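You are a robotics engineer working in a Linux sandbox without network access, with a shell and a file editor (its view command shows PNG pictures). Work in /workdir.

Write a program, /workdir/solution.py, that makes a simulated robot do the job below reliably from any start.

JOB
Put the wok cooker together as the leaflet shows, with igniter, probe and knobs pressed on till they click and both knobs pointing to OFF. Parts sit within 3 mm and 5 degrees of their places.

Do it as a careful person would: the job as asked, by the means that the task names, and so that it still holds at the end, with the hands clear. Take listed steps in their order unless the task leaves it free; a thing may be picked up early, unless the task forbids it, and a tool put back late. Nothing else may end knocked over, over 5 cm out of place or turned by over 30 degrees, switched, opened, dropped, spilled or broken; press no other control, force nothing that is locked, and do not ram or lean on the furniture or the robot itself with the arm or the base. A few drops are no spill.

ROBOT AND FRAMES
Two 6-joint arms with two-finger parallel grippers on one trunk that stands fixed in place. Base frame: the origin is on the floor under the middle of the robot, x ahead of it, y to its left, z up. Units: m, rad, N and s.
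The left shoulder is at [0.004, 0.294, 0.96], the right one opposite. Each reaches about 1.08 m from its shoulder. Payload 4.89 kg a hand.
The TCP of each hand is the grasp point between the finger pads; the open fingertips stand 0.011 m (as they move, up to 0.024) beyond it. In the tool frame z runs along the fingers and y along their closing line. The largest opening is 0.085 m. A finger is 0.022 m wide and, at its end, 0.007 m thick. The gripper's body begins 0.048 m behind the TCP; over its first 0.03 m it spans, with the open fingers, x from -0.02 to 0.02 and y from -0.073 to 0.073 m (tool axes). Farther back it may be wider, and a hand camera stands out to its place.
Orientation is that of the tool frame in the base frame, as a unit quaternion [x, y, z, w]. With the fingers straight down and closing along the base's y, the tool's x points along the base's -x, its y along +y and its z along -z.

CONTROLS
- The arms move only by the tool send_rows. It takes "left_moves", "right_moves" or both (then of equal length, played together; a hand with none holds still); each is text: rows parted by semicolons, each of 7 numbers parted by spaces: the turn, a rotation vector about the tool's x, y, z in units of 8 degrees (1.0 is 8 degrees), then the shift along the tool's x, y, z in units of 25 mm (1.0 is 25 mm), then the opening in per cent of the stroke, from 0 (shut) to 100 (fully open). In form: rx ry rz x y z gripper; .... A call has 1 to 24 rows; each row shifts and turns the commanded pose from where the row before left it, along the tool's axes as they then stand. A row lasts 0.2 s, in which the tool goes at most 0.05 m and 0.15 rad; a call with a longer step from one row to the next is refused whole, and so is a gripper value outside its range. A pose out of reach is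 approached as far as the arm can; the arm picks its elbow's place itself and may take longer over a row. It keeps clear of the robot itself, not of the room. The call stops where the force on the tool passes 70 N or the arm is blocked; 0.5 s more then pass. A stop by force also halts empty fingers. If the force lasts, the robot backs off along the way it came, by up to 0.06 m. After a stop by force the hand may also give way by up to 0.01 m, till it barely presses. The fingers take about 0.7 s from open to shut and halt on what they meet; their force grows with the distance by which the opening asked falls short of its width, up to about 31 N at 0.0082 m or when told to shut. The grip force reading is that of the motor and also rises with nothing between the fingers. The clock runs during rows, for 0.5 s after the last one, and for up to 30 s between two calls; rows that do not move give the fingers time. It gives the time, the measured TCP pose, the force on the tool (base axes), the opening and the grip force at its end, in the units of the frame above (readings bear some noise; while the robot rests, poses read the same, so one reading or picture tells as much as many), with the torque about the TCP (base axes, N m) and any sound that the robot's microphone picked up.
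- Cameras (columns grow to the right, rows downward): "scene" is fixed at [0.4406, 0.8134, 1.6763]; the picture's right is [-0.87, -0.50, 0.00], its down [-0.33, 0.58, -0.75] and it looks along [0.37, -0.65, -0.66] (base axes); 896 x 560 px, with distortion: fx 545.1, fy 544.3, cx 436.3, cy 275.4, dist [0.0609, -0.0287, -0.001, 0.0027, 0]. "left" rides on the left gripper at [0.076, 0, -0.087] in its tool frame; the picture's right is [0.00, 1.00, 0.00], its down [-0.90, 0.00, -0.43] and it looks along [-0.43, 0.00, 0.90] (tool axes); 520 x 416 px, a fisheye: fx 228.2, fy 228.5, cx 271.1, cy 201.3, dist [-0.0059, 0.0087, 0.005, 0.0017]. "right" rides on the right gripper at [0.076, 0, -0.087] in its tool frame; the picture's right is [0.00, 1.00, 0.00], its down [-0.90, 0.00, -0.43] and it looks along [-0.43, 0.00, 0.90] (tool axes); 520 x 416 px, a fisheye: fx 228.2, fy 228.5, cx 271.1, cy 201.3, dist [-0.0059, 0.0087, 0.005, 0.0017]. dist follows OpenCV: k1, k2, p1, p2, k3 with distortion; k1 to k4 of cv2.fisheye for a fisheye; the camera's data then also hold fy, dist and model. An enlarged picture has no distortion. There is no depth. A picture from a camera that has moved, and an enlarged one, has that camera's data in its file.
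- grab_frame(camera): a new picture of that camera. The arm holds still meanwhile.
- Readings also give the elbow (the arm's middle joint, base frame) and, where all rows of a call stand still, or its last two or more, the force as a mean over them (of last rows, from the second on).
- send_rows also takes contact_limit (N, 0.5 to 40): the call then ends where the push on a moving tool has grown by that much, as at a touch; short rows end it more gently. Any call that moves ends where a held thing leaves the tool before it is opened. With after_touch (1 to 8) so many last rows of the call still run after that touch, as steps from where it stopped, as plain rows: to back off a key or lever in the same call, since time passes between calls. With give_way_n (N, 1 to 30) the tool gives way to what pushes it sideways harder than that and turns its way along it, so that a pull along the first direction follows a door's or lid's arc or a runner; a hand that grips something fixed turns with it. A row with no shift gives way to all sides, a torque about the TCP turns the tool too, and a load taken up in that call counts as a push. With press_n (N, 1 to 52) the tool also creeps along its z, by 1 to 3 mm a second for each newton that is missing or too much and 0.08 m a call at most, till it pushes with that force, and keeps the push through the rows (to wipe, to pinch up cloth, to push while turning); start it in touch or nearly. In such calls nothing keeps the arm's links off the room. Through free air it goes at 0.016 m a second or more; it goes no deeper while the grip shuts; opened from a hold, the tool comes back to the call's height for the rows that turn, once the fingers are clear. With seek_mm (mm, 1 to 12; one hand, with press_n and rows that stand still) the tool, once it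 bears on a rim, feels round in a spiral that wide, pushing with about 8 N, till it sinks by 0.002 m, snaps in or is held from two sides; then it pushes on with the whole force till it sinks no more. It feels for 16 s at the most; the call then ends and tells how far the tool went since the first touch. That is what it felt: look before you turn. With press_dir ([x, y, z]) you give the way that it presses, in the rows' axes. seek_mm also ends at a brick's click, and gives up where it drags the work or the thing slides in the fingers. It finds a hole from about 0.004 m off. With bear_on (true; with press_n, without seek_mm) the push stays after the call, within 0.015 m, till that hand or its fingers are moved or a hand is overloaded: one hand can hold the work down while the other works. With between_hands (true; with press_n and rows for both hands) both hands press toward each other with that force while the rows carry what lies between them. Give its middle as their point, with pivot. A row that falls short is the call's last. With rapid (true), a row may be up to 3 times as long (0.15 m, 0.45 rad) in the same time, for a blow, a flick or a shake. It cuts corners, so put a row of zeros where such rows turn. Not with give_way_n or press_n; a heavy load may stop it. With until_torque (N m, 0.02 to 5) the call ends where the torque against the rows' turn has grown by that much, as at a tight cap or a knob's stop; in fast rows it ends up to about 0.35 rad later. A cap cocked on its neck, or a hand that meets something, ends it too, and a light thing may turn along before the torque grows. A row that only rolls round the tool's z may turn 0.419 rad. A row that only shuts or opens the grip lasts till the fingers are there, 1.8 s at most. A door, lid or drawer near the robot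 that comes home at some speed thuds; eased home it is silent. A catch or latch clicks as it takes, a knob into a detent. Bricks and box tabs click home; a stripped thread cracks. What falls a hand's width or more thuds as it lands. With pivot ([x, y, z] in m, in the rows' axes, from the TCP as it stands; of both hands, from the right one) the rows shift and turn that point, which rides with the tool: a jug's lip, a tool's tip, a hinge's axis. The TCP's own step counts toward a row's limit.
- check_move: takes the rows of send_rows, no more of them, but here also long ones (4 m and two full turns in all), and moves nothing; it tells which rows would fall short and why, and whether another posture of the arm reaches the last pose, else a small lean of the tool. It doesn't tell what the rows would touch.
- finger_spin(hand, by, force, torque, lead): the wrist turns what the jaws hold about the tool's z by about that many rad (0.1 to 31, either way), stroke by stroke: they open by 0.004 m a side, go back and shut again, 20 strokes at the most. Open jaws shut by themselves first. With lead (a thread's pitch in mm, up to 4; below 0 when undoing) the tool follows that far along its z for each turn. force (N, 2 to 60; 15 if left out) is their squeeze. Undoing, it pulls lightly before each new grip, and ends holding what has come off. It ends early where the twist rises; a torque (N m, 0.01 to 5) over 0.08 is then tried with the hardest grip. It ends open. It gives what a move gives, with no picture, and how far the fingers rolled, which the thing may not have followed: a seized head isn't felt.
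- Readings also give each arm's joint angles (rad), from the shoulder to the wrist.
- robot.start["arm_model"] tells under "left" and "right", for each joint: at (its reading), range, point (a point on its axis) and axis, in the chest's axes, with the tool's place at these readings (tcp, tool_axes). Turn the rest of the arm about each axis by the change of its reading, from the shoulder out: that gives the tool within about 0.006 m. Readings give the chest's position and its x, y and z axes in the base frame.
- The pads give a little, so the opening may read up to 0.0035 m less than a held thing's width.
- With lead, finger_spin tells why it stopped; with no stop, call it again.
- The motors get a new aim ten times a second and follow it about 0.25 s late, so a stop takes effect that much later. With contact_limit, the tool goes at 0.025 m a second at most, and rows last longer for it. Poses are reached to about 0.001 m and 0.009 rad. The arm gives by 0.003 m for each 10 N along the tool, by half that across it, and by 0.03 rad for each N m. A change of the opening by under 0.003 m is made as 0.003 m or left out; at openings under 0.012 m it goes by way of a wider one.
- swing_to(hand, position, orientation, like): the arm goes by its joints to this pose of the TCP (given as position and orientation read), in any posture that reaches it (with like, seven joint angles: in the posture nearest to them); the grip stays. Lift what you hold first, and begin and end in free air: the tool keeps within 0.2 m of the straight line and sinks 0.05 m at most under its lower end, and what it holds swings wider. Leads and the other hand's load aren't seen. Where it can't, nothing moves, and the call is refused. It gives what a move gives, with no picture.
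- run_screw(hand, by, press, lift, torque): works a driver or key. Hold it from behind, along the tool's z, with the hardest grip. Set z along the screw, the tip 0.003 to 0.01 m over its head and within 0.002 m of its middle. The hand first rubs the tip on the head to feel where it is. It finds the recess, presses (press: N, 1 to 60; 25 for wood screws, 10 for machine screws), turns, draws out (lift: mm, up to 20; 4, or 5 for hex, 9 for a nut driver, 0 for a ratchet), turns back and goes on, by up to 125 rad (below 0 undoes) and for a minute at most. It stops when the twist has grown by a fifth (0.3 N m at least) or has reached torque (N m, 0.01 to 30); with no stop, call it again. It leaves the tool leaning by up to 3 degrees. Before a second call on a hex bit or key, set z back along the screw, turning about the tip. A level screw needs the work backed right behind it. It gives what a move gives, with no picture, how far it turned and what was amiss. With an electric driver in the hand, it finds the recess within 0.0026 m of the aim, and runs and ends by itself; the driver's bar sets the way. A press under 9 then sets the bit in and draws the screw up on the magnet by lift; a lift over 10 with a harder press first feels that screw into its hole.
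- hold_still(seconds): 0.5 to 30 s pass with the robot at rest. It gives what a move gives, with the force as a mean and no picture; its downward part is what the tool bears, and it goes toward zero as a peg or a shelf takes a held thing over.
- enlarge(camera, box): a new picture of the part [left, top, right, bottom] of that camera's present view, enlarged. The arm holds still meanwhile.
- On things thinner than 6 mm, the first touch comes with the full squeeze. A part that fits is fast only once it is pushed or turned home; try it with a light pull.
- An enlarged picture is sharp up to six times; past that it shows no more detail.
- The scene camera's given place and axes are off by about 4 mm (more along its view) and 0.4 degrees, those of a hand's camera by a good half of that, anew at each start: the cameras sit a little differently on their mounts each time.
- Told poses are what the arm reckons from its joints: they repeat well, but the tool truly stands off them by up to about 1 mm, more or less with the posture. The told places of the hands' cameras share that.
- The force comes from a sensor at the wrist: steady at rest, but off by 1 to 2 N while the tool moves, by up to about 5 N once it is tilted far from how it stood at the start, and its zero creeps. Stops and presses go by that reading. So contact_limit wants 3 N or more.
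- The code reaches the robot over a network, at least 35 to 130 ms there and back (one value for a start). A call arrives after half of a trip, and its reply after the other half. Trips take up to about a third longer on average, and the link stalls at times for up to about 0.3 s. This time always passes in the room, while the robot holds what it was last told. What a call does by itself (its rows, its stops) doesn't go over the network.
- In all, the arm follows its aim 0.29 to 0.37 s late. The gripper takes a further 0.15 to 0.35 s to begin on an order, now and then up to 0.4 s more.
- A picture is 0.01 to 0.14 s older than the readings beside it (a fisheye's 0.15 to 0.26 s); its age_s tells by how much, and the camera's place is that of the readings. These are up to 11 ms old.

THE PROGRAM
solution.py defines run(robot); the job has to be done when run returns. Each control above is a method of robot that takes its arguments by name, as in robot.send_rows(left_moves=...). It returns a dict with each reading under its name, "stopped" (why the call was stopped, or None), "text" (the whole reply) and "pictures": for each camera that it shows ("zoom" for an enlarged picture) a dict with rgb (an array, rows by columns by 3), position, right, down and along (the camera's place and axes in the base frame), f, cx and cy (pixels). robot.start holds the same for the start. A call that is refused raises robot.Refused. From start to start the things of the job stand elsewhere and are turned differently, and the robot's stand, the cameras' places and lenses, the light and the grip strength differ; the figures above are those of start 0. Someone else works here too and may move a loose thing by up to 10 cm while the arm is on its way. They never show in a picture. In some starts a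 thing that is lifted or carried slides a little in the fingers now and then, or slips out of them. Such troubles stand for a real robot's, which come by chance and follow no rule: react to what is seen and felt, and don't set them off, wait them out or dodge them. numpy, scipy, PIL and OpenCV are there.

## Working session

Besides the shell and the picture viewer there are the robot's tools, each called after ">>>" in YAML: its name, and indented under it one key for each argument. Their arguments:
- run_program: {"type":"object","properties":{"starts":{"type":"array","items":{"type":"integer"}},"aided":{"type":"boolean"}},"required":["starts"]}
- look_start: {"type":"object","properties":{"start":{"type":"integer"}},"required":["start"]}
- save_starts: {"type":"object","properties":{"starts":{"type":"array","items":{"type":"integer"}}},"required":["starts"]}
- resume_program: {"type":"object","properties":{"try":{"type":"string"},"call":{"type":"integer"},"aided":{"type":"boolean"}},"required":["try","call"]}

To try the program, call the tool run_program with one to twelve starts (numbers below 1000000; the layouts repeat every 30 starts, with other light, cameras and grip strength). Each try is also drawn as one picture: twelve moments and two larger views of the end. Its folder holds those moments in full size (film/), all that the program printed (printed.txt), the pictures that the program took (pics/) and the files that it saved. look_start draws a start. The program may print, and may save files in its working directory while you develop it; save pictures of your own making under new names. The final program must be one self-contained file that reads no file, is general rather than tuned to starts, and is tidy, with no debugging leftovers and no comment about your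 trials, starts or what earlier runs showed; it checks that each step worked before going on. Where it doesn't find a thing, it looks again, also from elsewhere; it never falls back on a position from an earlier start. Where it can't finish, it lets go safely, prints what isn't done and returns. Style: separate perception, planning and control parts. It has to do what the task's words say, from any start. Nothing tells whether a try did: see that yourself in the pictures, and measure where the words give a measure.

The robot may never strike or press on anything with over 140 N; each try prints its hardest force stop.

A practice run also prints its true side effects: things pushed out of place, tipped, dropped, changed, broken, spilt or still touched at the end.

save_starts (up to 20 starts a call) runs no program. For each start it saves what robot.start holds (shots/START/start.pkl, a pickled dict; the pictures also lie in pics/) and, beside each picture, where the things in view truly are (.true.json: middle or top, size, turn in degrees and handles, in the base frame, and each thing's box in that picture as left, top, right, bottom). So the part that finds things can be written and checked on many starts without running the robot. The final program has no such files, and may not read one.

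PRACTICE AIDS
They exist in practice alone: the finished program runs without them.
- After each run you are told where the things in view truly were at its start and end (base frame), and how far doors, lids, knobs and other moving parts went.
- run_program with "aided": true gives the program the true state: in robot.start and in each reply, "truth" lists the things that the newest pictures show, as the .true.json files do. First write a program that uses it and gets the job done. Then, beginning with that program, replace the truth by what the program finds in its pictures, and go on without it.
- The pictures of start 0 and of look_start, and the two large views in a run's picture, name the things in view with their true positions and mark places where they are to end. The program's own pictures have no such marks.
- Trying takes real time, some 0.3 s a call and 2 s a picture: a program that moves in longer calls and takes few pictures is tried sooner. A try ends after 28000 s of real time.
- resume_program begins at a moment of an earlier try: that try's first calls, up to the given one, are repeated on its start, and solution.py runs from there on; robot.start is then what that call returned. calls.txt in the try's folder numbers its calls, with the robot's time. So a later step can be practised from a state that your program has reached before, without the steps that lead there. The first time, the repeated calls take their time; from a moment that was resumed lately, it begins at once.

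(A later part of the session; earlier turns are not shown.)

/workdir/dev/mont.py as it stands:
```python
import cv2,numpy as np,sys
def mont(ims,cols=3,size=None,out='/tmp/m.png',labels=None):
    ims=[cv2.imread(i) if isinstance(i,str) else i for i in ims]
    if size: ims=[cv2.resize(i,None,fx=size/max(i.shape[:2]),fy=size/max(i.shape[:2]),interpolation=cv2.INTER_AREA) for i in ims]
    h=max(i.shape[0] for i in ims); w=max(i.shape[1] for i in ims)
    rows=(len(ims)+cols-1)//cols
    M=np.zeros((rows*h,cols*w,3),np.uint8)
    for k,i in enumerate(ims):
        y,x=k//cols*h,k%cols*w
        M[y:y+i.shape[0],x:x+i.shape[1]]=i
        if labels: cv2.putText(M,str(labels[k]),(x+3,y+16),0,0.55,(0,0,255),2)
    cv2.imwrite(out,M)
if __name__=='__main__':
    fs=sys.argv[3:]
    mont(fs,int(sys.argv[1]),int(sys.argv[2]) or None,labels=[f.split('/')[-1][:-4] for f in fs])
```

>>> run_program:
  starts: [4,6,7,10,11,13,14,20,25,27,5,17]
  aided: true

```text
start 4: the program ran to its end; ended at 34 s after 30 calls; force stops 0; side effects: none; picture: runs/007_start4/film.png
truly, at the start (base frame, m): wok cooker body middle [0.765, 0.035, 0.945], turned -90.0 degrees; drip bowl middle [0.608, 0.457, 0.92], turned -80.0 degrees; large grey crown middle [0.793, 0.341, 0.922], turned -172.0 degrees; small brass crown middle [0.756, 0.206, 0.923], turned 168.0 degrees; black flame ring middle [0.733, -0.199, 0.918], turned -84.0 degrees; black flame cap middle [0.654, -0.304, 0.92], turned -1.0 degrees; wok support finger middle [0.733, -0.395, 0.944], turned 42.0 degrees; wok support finger middle [0.762, -0.317, 0.944], turned 178.0 degrees; wok support finger middle [0.619, -0.433, 0.944], turned 129.0 degrees; wok support finger middle [0.557, -0.377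, 0.944], turned 90.0 degrees; white igniter middle [0.64, 0.17, 0.907], turned -94.0 degrees; copper flame probe middle [0.613, 0.315, 0.919], turned -100.0 degrees; black gas knob middle [0.551, -0.151, 0.924], turned -98.0 degrees; black gas knob middle [0.578, -0.212, 0.924], turned -90.0 degrees; small drying board middle [0.655, -0.285, 0.906], turned -90.0 degrees
truly, at the end (base frame, m): wok cooker body middle [0.765, 0.035, 0.945], turned -90.0 degrees; drip bowl middle [0.608, 0.457, 0.92], turned -80.0 degrees; large grey crown middle [0.793, 0.341, 0.922], turned -172.0 degrees; small brass crown middle [0.756, 0.206, 0.923], turned 168.0 degrees; black flame ring middle [0.733, -0.199, 0.918], turned -84.0 degrees; black flame cap middle [0.654, -0.304, 0.92], turned -1.0 degrees; wok support finger middle [0.733, -0.395, 0.944], turned 42.0 degrees; wok support finger middle [0.762, -0.317, 0.944], turned 178.0 degrees; wok support finger middle [0.619, -0.433, 0.944], turned 129.0 degrees; wok support finger middle [0.557, -0.377, 0.944], turned 90.0 degrees; white igniter middle [0.64, 0.17, 0.907], turned -94.0 degrees; copper flame probe middle [0.613, 0.315, 0.919], turned -100.0 degrees; black gas knob middle [0.551, -0.151, 0.924], turned -98.0 degrees; black gas knob middle [0.578, -0.212, 0.924], turned -90.0 degrees; small drying board middle [0.655, -0.285, 0.906], turned -90.0 degrees; large drying board middle [0.67, 0.362, 0.906], turned -90.0 degrees
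solution.py:45: RuntimeWarning: invalid value encountered in arcsin
  rho=np.hypot(W[0],W[1]); psi=np.arctan2(W[1],W[0])+s*np.arcsin(0.134/rho)
[0.4 1.3 1.  1.6 1.  0.1 0.3 0.5 1.2]

start 6: the program ran to its end; ended at 34 s after 30 calls; force stops 0; side effects: none; picture: runs/007_start6/film.png
truly, at the start (base frame, m): wok cooker body middle [0.815, 0.185, 0.945], turned -90.0 degrees; drip bowl middle [0.756, 0.599, 0.92], turned -88.0 degrees; large grey crown middle [0.804, 0.43, 0.922], turned 108.0 degrees; small brass crown middle [0.657, 0.44, 0.923], turned -54.0 degrees; black flame ring middle [0.708, -0.045, 0.918], turned -93.0 degrees; black flame cap middle [0.588, -0.061, 0.913], turned -62.0 degrees; wok support finger middle [0.86, -0.31, 0.91], turned -110.0 degrees; wok support finger middle [0.73, -0.255, 0.944], turned 79.0 degrees; wok support finger middle [0.678, -0.238, 0.944], turned -90.0 degrees; wok support finger middle [0.632, -0.209, 0.944], turned 80.0 degrees; white igniter middle [0.614, 0.345, 0.907], turned -177.0 degrees; copper flame probe middle [0.606, 0.367, 0.907], turned -35.0 degrees; black gas knob middle [0.794, -0.206, 0.924], turned -65.0 degrees; black gas knob middle [0.711, -0.158, 0.924], turned 165.0 degrees; small drying board middle [0.705, -0.135, 0.906], turned -90.0 degrees
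truly, at the end (base frame, m): wok cooker body middle [0.815, 0.185, 0.945], turned -90.0 degrees; drip bowl middle [0.756, 0.599, 0.92], turned -88.0 degrees; large grey crown middle [0.804, 0.43, 0.922], turned 108.0 degrees; small brass crown middle [0.657, 0.44, 0.923], turned -54.0 degrees; black flame ring middle [0.708, -0.045, 0.918], turned -93.0 degrees; black flame cap middle [0.588, -0.061, 0.913], turned -62.0 degrees; wok support finger middle [0.86, -0.31, 0.91], turned -110.0 degrees; wok support finger middle [0.73, -0.255, 0.944], turned 79.0 degrees; wok support finger middle [0.678, -0.238, 0.944], turned -90.0 degrees; wok support finger middle [0.632, -0.209, 0.944], turned 80.0 degrees; white igniter middle [0.614, 0.345, 0.907], turned -177.0 degrees; copper flame probe middle [0.606, 0.367, 0.907], turned -35.0 degrees; black gas knob middle [0.794, -0.206, 0.924], turned -65.0 degrees; black gas knob middle [0.711, -0.158, 0.924], turned 165.0 degrees; small drying board middle [0.705, -0.135, 0.906], turned -90.0 degrees
[0.5 1.  0.4 0.8 0.7 0.5 0.1 0.1 0.4]

start 7: the program ran to its end; ended at 33 s after 30 calls; force stops 0; side effects: none; picture: runs/007_start7/film.png
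truly, at the start (base frame, m): wok cooker body middle [0.815, 0.185, 0.945], turned -90.0 degrees; drip bowl middle [0.837, 0.609, 0.92], turned -119.0 degrees; large grey crown middle [0.768, 0.407, 0.922], turned -90.0 degrees; small brass crown middle [0.67, 0.383, 0.923], turned 95.0 degrees; black flame ring middle [0.728, -0.03, 0.918], turned -90.0 degrees; black flame cap middle [0.761, -0.132, 0.92], turned -161.0 degrees; wok support finger middle [0.587, -0.093, 0.944], turned 54.0 degrees; wok support finger middle [0.677, -0.223, 0.944], turned 150.0 degrees; wok support finger middle [0.684, -0.36, 0.921], turned 109.0 degrees; wok support finger middle [0.611, -0.231, 0.944], turned -90.0 degrees; white igniter middle [0.652, 0.499, 0.919], turned 50.0 degrees; copper flame probe middle [0.626, 0.368, 0.919], turned 108.0 degrees; black gas knob middle [0.675, -0.151, 0.924], turned 172.0 degrees; black gas knob middle [0.626, 0.007, 0.924], turned -95.0 degrees; small drying board middle [0.692, -0.128, 0.906], turned -90.0 degrees
truly, at the end (base frame, m): wok cooker body middle [0.815, 0.185, 0.945], turned -90.0 degrees; drip bowl middle [0.837, 0.609, 0.92], turned -119.0 degrees; large grey crown middle [0.768, 0.407, 0.922], turned -90.0 degrees; small brass crown middle [0.67, 0.383, 0.923], turned 95.0 degrees; black flame ring middle [0.728, -0.03, 0.918], turned -90.0 degrees; black flame cap middle [0.761, -0.132, 0.92], turned -161.0 degrees; wok support finger middle [0.587, -0.093, 0.944], turned 54.0 degrees; wok support finger middle [0.677, -0.223, 0.944], turned 150.0 degrees; wok support finger middle [0.684, -0.36, 0.921], turned 109.0 degrees; wok support finger middle [0.611, -0.231, 0.944], turned -90.0 degrees; white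 igniter middle [0.652, 0.499, 0.919], turned 50.0 degrees; copper flame probe middle [0.626, 0.368, 0.919], turned 108.0 degrees; black gas knob middle [0.675, -0.151, 0.924], turned 172.0 degrees; black gas knob middle [0.626, 0.007, 0.924], turned -95.0 degrees; small drying board middle [0.692, -0.128, 0.906], turned -90.0 degrees; large drying board middle [0.72, 0.512, 0.906], turned -90.0 degrees
[0.1 0.3 0.4 0.4 0.7 0.3 0.6 0.4 0.5]

start 10: the program ran to its end; ended at 37 s after 30 calls; force stops 0; side effects: none; picture: runs/007_start10/film.png
truly, at the start (base frame, m): wok cooker body middle [0.865, 0.085, 0.945], turned -90.0 degrees; drip bowl middle [0.878, 0.537, 0.92], turned 42.0 degrees; large grey crown middle [0.827, 0.318, 0.922], turned 141.0 degrees; small brass crown middle [0.657, 0.295, 0.923], turned -153.0 degrees; black flame ring middle [0.843, -0.148, 0.918], turned 81.0 degrees; black flame cap middle [0.683, -0.232, 0.92], turned -90.0 degrees; wok support finger middle [0.691, -0.437, 0.909], turned -22.0 degrees; wok support finger middle [0.887, -0.449, 0.922], turned 118.0 degrees; wok support finger middle [0.695, -0.079, 0.944], turned 13.0 degrees; wok support finger middle [0.661, -0.312, 0.944], turned -104.0 degrees; white igniter middle [0.654, 0.376, 0.919], turned 33.0 degrees; copper flame probe middle [0.707, 0.371, 0.919], turned -160.0 degrees; black gas knob middle [0.856, -0.285, 0.924], turned 80.0 degrees; black gas knob middle [0.678, -0.162, 0.924], turned -90.0 degrees; small drying board middle [0.755, -0.235, 0.906], turned -90.0 degrees
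truly, at the end (base frame, m): wok cooker body middle [0.865, 0.085, 0.945], turned -90.0 degrees; drip bowl middle [0.878, 0.537, 0.92], turned 42.0 degrees; large grey crown middle [0.827, 0.318, 0.922], turned 141.0 degrees; small brass crown middle [0.657, 0.295, 0.923], turned -153.0 degrees; black flame ring middle [0.843, -0.148, 0.918], turned 81.0 degrees; black flame cap middle [0.683, -0.232, 0.92], turned -90.0 degrees; wok support finger middle [0.691, -0.437, 0.909], turned -22.0 degrees; wok support finger middle [0.887, -0.449, 0.922], turned 118.0 degrees; wok support finger middle [0.695, -0.079, 0.944], turned 13.0 degrees; wok support finger middle [0.661, -0.312, 0.944], turned -104.0 degrees; white igniter middle [0.654, 0.376, 0.919], turned 33.0 degrees; copper flame probe middle [0.707, 0.371, 0.919], turned -160.0 degrees; black gas knob middle [0.856, -0.285, 0.924], turned 80.0 degrees; black gas knob middle [0.678, -0.162, 0.924], turned -90.0 degrees; small drying board middle [0.755, -0.235, 0.906], turned -90.0 degrees
[0.3 0.6 1.  0.7 0.8 0.2 0.4 0.3 0.5]

start 11: the program ran to its end; ended at 34 s after 30 calls; force stops 0; side effects: none; picture: runs/007_start11/film.png
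truly, at the start (base frame, m): wok cooker body middle [0.778, 0.183, 0.945], turned 93.0 degrees; drip bowl middle [0.742, 0.595, 0.92], turned -90.0 degrees; large grey crown middle [0.768, 0.407, 0.922], turned -90.0 degrees; small brass crown middle [0.591, 0.601, 0.919], turned -29.0 degrees; black flame ring middle [0.741, -0.037, 0.918], turned -90.0 degrees; black flame cap middle [0.644, -0.153, 0.92], turned -65.0 degrees; wok support finger middle [0.783, -0.364, 0.909], turned 167.0 degrees; wok support finger middle [0.732, -0.238, 0.944], turned -90.0 degrees; wok support finger middle [0.679, -0.271, 0.944], turned -70.0 degrees; wok support finger middle [0.612, -0.274, 0.944], turned -70.0 degrees; white igniter middle [0.658, 0.404, 0.919], turned 13.0 degrees; copper flame probe middle [0.833, 0.485, 0.919], turned 104.0 degrees; black gas knob middle [0.589, -0.047, 0.919], turned -109.0 degrees; black gas knob middle [0.734, -0.156, 0.924], turned -29.0 degrees
truly, at the end (base frame, m): wok cooker body middle [0.778, 0.183, 0.945], turned 93.0 degrees; drip bowl middle [0.742, 0.595, 0.92], turned -90.0 degrees; large grey crown middle [0.768, 0.407, 0.922], turned -90.0 degrees; small brass crown middle [0.591, 0.601, 0.919], turned -29.0 degrees; black flame ring middle [0.741, -0.037, 0.918], turned -90.0 degrees; black flame cap middle [0.644, -0.153, 0.92], turned -65.0 degrees; wok support finger middle [0.783, -0.364, 0.909], turned 167.0 degrees; wok support finger middle [0.732, -0.238, 0.944], turned -90.0 degrees; wok support finger middle [0.679, -0.271, 0.944], turned -70.0 degrees; wok support finger middle [0.612, -0.274, 0.944], turned -70.0 degrees; white igniter middle [0.658, 0.404, 0.919], turned 13.0 degrees; copper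 flame probe middle [0.833, 0.485, 0.919], turned 104.0 degrees; black gas knob middle [0.589, -0.047, 0.919], turned -109.0 degrees; black gas knob middle [0.734, -0.156, 0.924], turned -29.0 degrees; small drying board middle [0.705, -0.135, 0.906], turned -90.0 degrees; large drying board middle [0.72, 0.512, 0.906], turned -90.0 degrees
solution.py:45: RuntimeWarning: invalid value encountered in arcsin
  rho=np.hypot(W[0],W[1]); psi=np.arctan2(W[1],W[0])+s*np.arcsin(0.134/rho)
[0.4 0.3 0.5 0.2 0.2 0.5 0.5 0.5 0.7]

start 13: the program ran to its end; ended at 32 s after 30 calls; force stops 0; side effects: none; picture: runs/007_start13/film.png
truly, at the start (base frame, m): wok cooker body middle [0.715, 0.085, 0.945], turned -90.0 degrees; drip bowl middle [0.679, 0.495, 0.92], turned -89.0 degrees; large grey crown middle [0.729, 0.308, 0.922], turned 128.0 degrees; small brass crown middle [0.529, 0.471, 0.919], turned 51.0 degrees; black flame ring middle [0.641, -0.137, 0.918], turned -90.0 degrees; black flame cap middle [0.527, -0.223, 0.92], turned 115.0 degrees; wok support finger middle [0.689, -0.383, 0.944], turned -91.0 degrees; wok support finger middle [0.609, -0.465, 0.909], turned 18.0 degrees; wok support finger middle [0.616, -0.249, 0.944], turned 168.0 degrees; wok support finger middle [0.776, -0.275, 0.912], turned 102.0 degrees; white igniter middle [0.578, 0.243, 0.919], turned 143.0 degrees; copper flame probe middle [0.608, 0.249, 0.919], turned 95.0 degrees; black gas knob middle [0.513, -0.297, 0.924], turned 111.0 degrees; black gas knob middle [0.616, -0.339, 0.924], turned 110.0 degrees; small drying board middle [0.605, -0.235, 0.906], turned -90.0 degrees
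truly, at the end (base frame, m): wok cooker body middle [0.715, 0.085, 0.945], turned -90.0 degrees; drip bowl middle [0.679, 0.495, 0.92], turned -89.0 degrees; large grey crown middle [0.729, 0.308, 0.922], turned 128.0 degrees; small brass crown middle [0.529, 0.471, 0.919], turned 51.0 degrees; black flame ring middle [0.641, -0.137, 0.918], turned -90.0 degrees; black flame cap middle [0.527, -0.223, 0.92], turned 115.0 degrees; wok support finger middle [0.689, -0.383, 0.944], turned -91.0 degrees; wok support finger middle [0.609, -0.465, 0.909], turned 18.0 degrees; wok support finger middle [0.616, -0.249, 0.944], turned 168.0 degrees; wok support finger middle [0.776, -0.275, 0.912], turned 102.0 degrees; white igniter middle [0.578, 0.243, 0.919], turned 143.0 degrees; copper flame probe middle [0.608, 0.249, 0.919], turned 95.0 degrees; black gas knob middle [0.513, -0.297, 0.924], turned 111.0 degrees; black gas knob middle [0.616, -0.339, 0.924], turned 110.0 degrees; small drying board middle [0.605, -0.235, 0.906], turned -90.0 degrees; large drying board middle [0.659, 0.411, 0.906], turned -89.0 degrees
solution.py:45: RuntimeWarning: invalid value encountered in arcsin
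  rho=np.hypot(W[0],W[1]); psi=np.arctan2(W[1],W[0])+s*np.arcsin(0.134/rho)
[0.7 0.3 0.3 0.2 0.4 0.4 0.5 0.3 0.8]

start 14: the program ran to its end; ended at 32 s after 30 calls; force stops 0; side effects: none; picture: runs/007_start14/film.png
truly, at the start (base frame, m): wok cooker body middle [0.765, 0.135, 0.945], turned -90.0 degrees; drip bowl middle [0.74, 0.559, 0.92], turned -22.0 degrees; large grey crown middle [0.775, 0.344, 0.922], turned 101.0 degrees; small brass crown middle [0.589, 0.314, 0.923], turned 95.0 degrees; black flame ring middle [0.691, -0.087, 0.918], turned -90.0 degrees; black flame cap middle [0.554, -0.115, 0.92], turned -76.0 degrees; wok support finger middle [0.76, -0.299, 0.944], turned 138.0 degrees; wok support finger middle [0.682, -0.288, 0.944], turned -90.0 degrees; wok support finger middle [0.803, -0.242, 0.911], turned 47.0 degrees; wok support finger middle [0.621, -0.326, 0.944], turned 133.0 degrees; white igniter middle [0.605, 0.592, 0.919], turned -21.0 degrees; copper flame probe middle [0.676, 0.287, 0.919], turned 106.0 degrees; black gas knob middle [0.637, -0.2, 0.924], turned -174.0 degrees; black gas knob middle [0.539, -0.038, 0.92], turned 30.0 degrees; small drying board middle [0.655, -0.185, 0.906], turned -90.0 degrees
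truly, at the end (base frame, m): wok cooker body middle [0.765, 0.135, 0.945], turned -90.0 degrees; drip bowl middle [0.74, 0.559, 0.92], turned -22.0 degrees; large grey crown middle [0.775, 0.344, 0.922], turned 101.0 degrees; small brass crown middle [0.589, 0.314, 0.923], turned 95.0 degrees; black flame ring middle [0.691, -0.087, 0.918], turned -90.0 degrees; black flame cap middle [0.554, -0.115, 0.92], turned -76.0 degrees; wok support finger middle [0.76, -0.299, 0.944], turned 138.0 degrees; wok support finger middle [0.682, -0.288, 0.944], turned -90.0 degrees; wok support finger middle [0.803, -0.242, 0.911], turned 47.0 degrees; wok support finger middle [0.621, -0.326, 0.944], turned 133.0 degrees; white igniter middle [0.605, 0.592, 0.919], turned -21.0 degrees; copper flame probe middle [0.676, 0.287, 0.919], turned 106.0 degrees; black gas knob middle [0.637, -0.2, 0.924], turned -174.0 degrees; black gas knob middle [0.539, -0.038, 0.92], turned 30.0 degrees; small drying board middle [0.655, -0.185, 0.906], turned -90.0 degrees; large drying board middle [0.67, 0.462, 0.906], turned -90.0 degrees
solution.py:45: RuntimeWarning: invalid value encountered in arcsin
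  rho=np.hypot(W[0],W[1]); psi=np.arctan2(W[1],W[0])+s*np.arcsin(0.134/rho)
[0.9 0.7 0.6 0.6 0.6 0.3 0.2 0.7 0.5]

start 20: the program ran to its end; ended at 43 s after 30 calls; force stops 0; side effects: none; picture: runs/007_start20/film.png
truly, at the start (base frame, m): wok cooker body middle [0.915, 0.085, 0.945], turned -90.0 degrees; drip bowl middle [0.898, 0.509, 0.92], turned 52.0 degrees; large grey crown middle [0.854, 0.309, 0.922], turned -90.0 degrees; small brass crown middle [0.753, 0.254, 0.923], turned -104.0 degrees; black flame ring middle [0.856, -0.196, 0.918], turned 105.0 degrees; black flame cap middle [0.731, -0.234, 0.92], turned -90.0 degrees; wok support finger middle [0.963, -0.38, 0.922], turned 177.0 degrees; wok support finger middle [0.852, -0.415, 0.944], turned 78.0 degrees; wok support finger middle [0.787, -0.384, 0.944], turned -78.0 degrees; wok support finger middle [0.72, -0.369, 0.944], turned -98.0 degrees; white igniter middle [0.724, 0.304, 0.919], turned -7.0 degrees; copper flame probe middle [0.71, 0.488, 0.919], turned -77.0 degrees; black gas knob middle [0.726, -0.094, 0.924], turned -90.0 degrees; black gas knob middle [0.726, -0.164, 0.924], turned -90.0 degrees; small drying board middle [0.803, -0.237, 0.906], turned -90.0 degrees
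truly, at the end (base frame, m): wok cooker body middle [0.915, 0.085, 0.945], turned -90.0 degrees; drip bowl middle [0.898, 0.509, 0.92], turned 52.0 degrees; large grey crown middle [0.854, 0.309, 0.922], turned -90.0 degrees; small brass crown middle [0.753, 0.254, 0.923], turned -104.0 degrees; black flame ring middle [0.856, -0.196, 0.918], turned 105.0 degrees; black flame cap middle [0.731, -0.234, 0.92], turned -90.0 degrees; wok support finger middle [0.963, -0.38, 0.922], turned 177.0 degrees; wok support finger middle [0.852, -0.415, 0.944], turned 78.0 degrees; wok support finger middle [0.787, -0.384, 0.944], turned -78.0 degrees; wok support finger middle [0.72, -0.369, 0.944], turned -98.0 degrees; white igniter middle [0.724, 0.304, 0.919], turned -7.0 degrees; copper flame probe middle [0.71, 0.488, 0.919], turned -77.0 degrees; black gas knob middle [0.726, -0.094, 0.924], turned -90.0 degrees; black gas knob middle [0.726, -0.164, 0.924], turned -90.0 degrees; small drying board middle [0.803, -0.237, 0.906], turned -90.0 degrees
[0.2 1.2 1.1 1.1 0.5 0.5 0.5 0.2 1. ]

start 25: the program ran to its end; ended at 32 s after 30 calls; force stops 0; side effects: none; picture: runs/007_start25/film.png
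truly, at the start (base frame, m): wok cooker body middle [0.815, 0.085, 0.945], turned -90.0 degrees; drip bowl middle [0.775, 0.483, 0.92], turned 13.0 degrees; large grey crown middle [0.775, 0.307, 0.922], turned -90.0 degrees; small brass crown middle [0.61, 0.5, 0.923], turned -165.0 degrees; black flame ring middle [0.78, -0.147, 0.918], turned -10.0 degrees; black flame cap middle [0.65, -0.294, 0.92], turned -148.0 degrees; wok support finger middle [0.784, -0.382, 0.944], turned -105.0 degrees; wok support finger middle [0.71, -0.408, 0.944], turned 112.0 degrees; wok support finger middle [0.865, -0.256, 0.922], turned 170.0 degrees; wok support finger middle [0.742, -0.279, 0.944], turned 77.0 degrees; white igniter middle [0.611, 0.383, 0.919], turned -32.0 degrees; copper flame probe middle [0.61, 0.266, 0.919], turned -124.0 degrees; black gas knob middle [0.616, -0.075, 0.924], turned -168.0 degrees; black gas knob middle [0.628, -0.162, 0.924], turned -90.0 degrees; small drying board middle [0.705, -0.235, 0.906], turned -90.0 degrees; large drying board middle [0.726, 0.412, 0.906], turned -90.0 degrees
truly, at the end (base frame, m): wok cooker body middle [0.815, 0.085, 0.945], turned -90.0 degrees; drip bowl middle [0.775, 0.483, 0.92], turned 13.0 degrees; large grey crown middle [0.775, 0.307, 0.922], turned -90.0 degrees; small brass crown middle [0.61, 0.5, 0.923], turned -165.0 degrees; black flame ring middle [0.78, -0.147, 0.918], turned -10.0 degrees; black flame cap middle [0.65, -0.294, 0.92], turned -148.0 degrees; wok support finger middle [0.784, -0.382, 0.944], turned -105.0 degrees; wok support finger middle [0.71, -0.408, 0.944], turned 112.0 degrees; wok support finger middle [0.865, -0.256, 0.922], turned 170.0 degrees; wok support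 finger middle [0.742, -0.279, 0.944], turned 77.0 degrees; white igniter middle [0.611, 0.383, 0.919], turned -32.0 degrees; copper flame probe middle [0.61, 0.266, 0.919], turned -124.0 degrees; black gas knob middle [0.616, -0.075, 0.924], turned -168.0 degrees; black gas knob middle [0.628, -0.162, 0.924], turned -90.0 degrees; small drying board middle [0.705, -0.235, 0.906], turned -90.0 degrees; large drying board middle [0.726, 0.412, 0.906], turned -90.0 degrees
[0.6 0.1 0.4 0.2 0.2 0.3 0.3 0.6 0.1]

start 27: the program ran to its end; ended at 30 s after 30 calls; force stops 0; side effects: none; picture: runs/007_start27/film.png
truly, at the start (base frame, m): wok cooker body middle [0.692, 0.088, 0.945], turned 91.0 degrees; drip bowl middle [0.754, 0.495, 0.92], turned -15.0 degrees; large grey crown middle [0.739, 0.319, 0.922], turned -4.0 degrees; small brass crown middle [0.601, 0.359, 0.923], turned -21.0 degrees; black flame ring middle [0.691, -0.137, 0.918], turned -90.0 degrees; black flame cap middle [0.567, -0.254, 0.92], turned 28.0 degrees; wok support finger middle [0.81, -0.275, 0.91], turned 87.0 degrees; wok support finger middle [0.694, -0.36, 0.944], turned 83.0 degrees; wok support finger middle [0.63, -0.341, 0.944], turned 119.0 degrees; wok support finger middle [0.574, -0.338, 0.944], turned -90.0 degrees; white igniter middle [0.581, 0.536, 0.919], turned 24.0 degrees; copper flame probe middle [0.606, 0.474, 0.919], turned 138.0 degrees; black gas knob middle [0.578, -0.092, 0.924], turned -90.0 degrees; black gas knob middle [0.54, -0.183, 0.92], turned 15.0 degrees; small drying board middle [0.655, -0.235, 0.906], turned -90.0 degrees
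truly, at the end (base frame, m): wok cooker body middle [0.692, 0.088, 0.945], turned 91.0 degrees; drip bowl middle [0.754, 0.495, 0.92], turned -15.0 degrees; large grey crown middle [0.739, 0.319, 0.922], turned -4.0 degrees; small brass crown middle [0.601, 0.359, 0.923], turned -21.0 degrees; black flame ring middle [0.691, -0.137, 0.918], turned -90.0 degrees; black flame cap middle [0.567, -0.254, 0.92], turned 28.0 degrees; wok support finger middle [0.81, -0.275, 0.91], turned 87.0 degrees; wok support finger middle [0.694, -0.36, 0.944], turned 83.0 degrees; wok support finger middle [0.63, -0.341, 0.944], turned 119.0 degrees; wok support finger middle [0.574, -0.338, 0.944], turned -90.0 degrees; white igniter middle [0.581, 0.536, 0.919], turned 24.0 degrees; copper flame probe middle [0.606, 0.474, 0.919], turned 138.0 degrees; black gas knob middle [0.578, -0.092, 0.924], turned -90.0 degrees; black gas knob middle [0.54, -0.183, 0.92], turned 15.0 degrees; small drying board middle [0.655, -0.235, 0.906], turned -90.0 degrees; large drying board middle [0.659, 0.413, 0.906], turned -91.0 degrees
solution.py:45: RuntimeWarning: invalid value encountered in arcsin
  rho=np.hypot(W[0],W[1]); psi=np.arctan2(W[1],W[0])+s*np.arcsin(0.134/rho)
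[0.3 0.3 0.3 0.4 0.6 0.5 1.  0.5 1.2]

start 5: the program ran to its end; ended at 32 s after 30 calls; force stops 0; side effects: none; picture: runs/007_start5/film.png
truly, at the start (base frame, m): wok cooker body middle [0.744, 0.031, 0.945], turned -91.0 degrees; drip bowl middle [0.692, 0.445, 0.92], turned -90.0 degrees; large grey crown middle [0.718, 0.257, 0.922], turned -90.0 degrees; small brass crown middle [0.603, 0.267, 0.923], turned -15.0 degrees; black flame ring middle [0.694, -0.195, 0.918], turned -91.0 degrees; black flame cap middle [0.774, -0.298, 0.913], turned -88.0 degrees; wok support finger middle [0.736, -0.397, 0.944], turned -91.0 degrees; wok support finger middle [0.66, -0.293, 0.944], turned -170.0 degrees; wok support finger middle [0.628, -0.395, 0.944], turned -91.0 degrees; wok support finger middle [0.57, -0.262, 0.944], turned -107.0 degrees; white igniter middle [0.624, 0.318, 0.919], turned 25.0 degrees; copper flame probe middle [0.523, 0.373, 0.907], turned 12.0 degrees; black gas knob middle [0.571, -0.147, 0.924], turned -158.0 degrees; black gas knob middle [0.682, -0.405, 0.924], turned 116.0 degrees; small drying board middle [0.657, -0.292, 0.906], turned -91.0 degrees; large drying board middle [0.67, 0.362, 0.906], turned -90.0 degrees
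truly, at the end (base frame, m): wok cooker body middle [0.744, 0.031, 0.945], turned -91.0 degrees; drip bowl middle [0.692, 0.445, 0.92], turned -90.0 degrees; large grey crown middle [0.718, 0.257, 0.922], turned -90.0 degrees; small brass crown middle [0.603, 0.267, 0.923], turned -15.0 degrees; black flame ring middle [0.694, -0.195, 0.918], turned -91.0 degrees; black flame cap middle [0.774, -0.298, 0.913], turned -88.0 degrees; wok support finger middle [0.736, -0.397, 0.944], turned -91.0 degrees; wok support finger middle [0.66, -0.293, 0.944], turned -170.0 degrees; wok support finger middle [0.628, -0.395, 0.944], turned -91.0 degrees; wok support finger middle [0.57, -0.262, 0.944], turned -107.0 degrees; white igniter middle [0.624, 0.318, 0.919], turned 25.0 degrees; copper flame probe middle [0.523, 0.373, 0.907], turned 12.0 degrees; black gas knob middle [0.571, -0.147, 0.924], turned -158.0 degrees; black gas knob middle [0.682, -0.405, 0.924], turned 116.0 degrees; small drying board middle [0.657, -0.292, 0.906], turned -91.0 degrees; large drying board middle [0.67, 0.362, 0.906], turned -90.0 degrees
solution.py:45: RuntimeWarning: invalid value encountered in arcsin
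  rho=np.hypot(W[0],W[1]); psi=np.arctan2(W[1],W[0])+s*np.arcsin(0.134/rho)
[0.2 0.9 0.6 1.2 0.9 0.2 0.3 0.3 0.9]

start 17: the program ran to its end; ended at 31 s after 30 calls; force stops 0; side effects: none; picture: runs/007_start17/film.png
truly, at the start (base frame, m): wok cooker body middle [0.715, 0.185, 0.945], turned -90.0 degrees; drip bowl middle [0.677, 0.583, 0.92], turned -79.0 degrees; large grey crown middle [0.668, 0.407, 0.922], turned -90.0 degrees; small brass crown middle [0.576, 0.347, 0.923], turned 74.0 degrees; black flame ring middle [0.678, -0.09, 0.918], turned 18.0 degrees; black flame cap middle [0.554, -0.145, 0.92], turned 34.0 degrees; wok support finger middle [0.67, -0.302, 0.944], turned 22.0 degrees; wok support finger middle [0.671, 0.022, 0.944], turned -11.0 degrees; wok support finger middle [0.578, -0.238, 0.944], turned -90.0 degrees; wok support finger middle [0.525, -0.27, 0.944], turned -77.0 degrees; white igniter middle [0.48, 0.446, 0.907], turned 26.0 degrees; copper flame probe middle [0.542, 0.405, 0.919], turned -38.0 degrees; black gas knob middle [0.489, -0.145, 0.92], turned -5.0 degrees; black gas knob middle [0.528, -0.062, 0.924], turned -90.0 degrees; small drying board middle [0.605, -0.135, 0.906], turned -90.0 degrees
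truly, at the end (base frame, m): wok cooker body middle [0.715, 0.185, 0.945], turned -90.0 degrees; drip bowl middle [0.677, 0.583, 0.92], turned -79.0 degrees; large grey crown middle [0.668, 0.407, 0.922], turned -90.0 degrees; small brass crown middle [0.576, 0.347, 0.923], turned 74.0 degrees; black flame ring middle [0.678, -0.09, 0.918], turned 18.0 degrees; black flame cap middle [0.554, -0.145, 0.92], turned 34.0 degrees; wok support finger middle [0.67, -0.302, 0.944], turned 22.0 degrees; wok support finger middle [0.671, 0.022, 0.944], turned -11.0 degrees; wok support finger middle [0.578, -0.238, 0.944], turned -90.0 degrees; wok support finger middle [0.525, -0.27, 0.944], turned -77.0 degrees; white igniter middle [0.48, 0.446, 0.907], turned 26.0 degrees; copper flame probe middle [0.542, 0.405, 0.919], turned -38.0 degrees; black gas knob middle [0.489, -0.145, 0.92], turned -5.0 degrees; black gas knob middle [0.528, -0.062, 0.924], turned -90.0 degrees; small drying board middle [0.605, -0.135, 0.906], turned -90.0 degrees; large drying board middle [0.62, 0.512, 0.906], turned -90.0 degrees
solution.py:45: RuntimeWarning: invalid value encountered in arcsin
  rho=np.hypot(W[0],W[1]); psi=np.arctan2(W[1],W[0])+s*np.arcsin(0.134/rho)
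[0.9 1.  0.9 0.8 0.6 0.7 0.4 0.4 0.5]
```

```bash
cd /workdir; ls -l --time-style=full-iso runs/007_start*/log.pkl | awk '{print $7,$9}' | sort
```

```text
11:08:09.075960523 runs/007_start4/log.pkl
11:08:12.239960656 runs/007_start7/log.pkl
11:08:12.376098324 runs/007_start25/log.pkl
11:08:18.828478209 runs/007_start6/log.pkl
11:09:17.367963403 runs/007_start13/log.pkl
11:09:21.555963580 runs/007_start27/log.pkl
11:09:23.268949320 runs/007_start14/log.pkl
11:09:30.363963951 runs/007_start10/log.pkl
11:10:07.227965506 runs/007_start5/log.pkl
11:10:09.647965608 runs/007_start17/log.pkl
11:10:15.691965863 runs/007_start11/log.pkl
11:10:28.992301119 runs/007_start20/log.pkl
```

```bash
cd /workdir; cat > /tmp/a.py <<'E'
import sys; sys.path.insert(0,'dev')
from mont import *; import pickle
out=[];lab=[]
for s,ks in ((13,(0,2,3,6,8)),(10,(0,4,6,7,8)),(20,(3,5,6,7,9))):
    L=pickle.load(open(f'runs/007_start{s}/log.pkl','rb'))
    for k in ks: out.append(L[k]['pic']['rgb'][...,::-1].copy()); lab.append(f"{s} {k} {L[k]['name']}")
mont(out,5,380,labels=lab)
E
python3 /tmp/a.py
```

```text
(no output)
```

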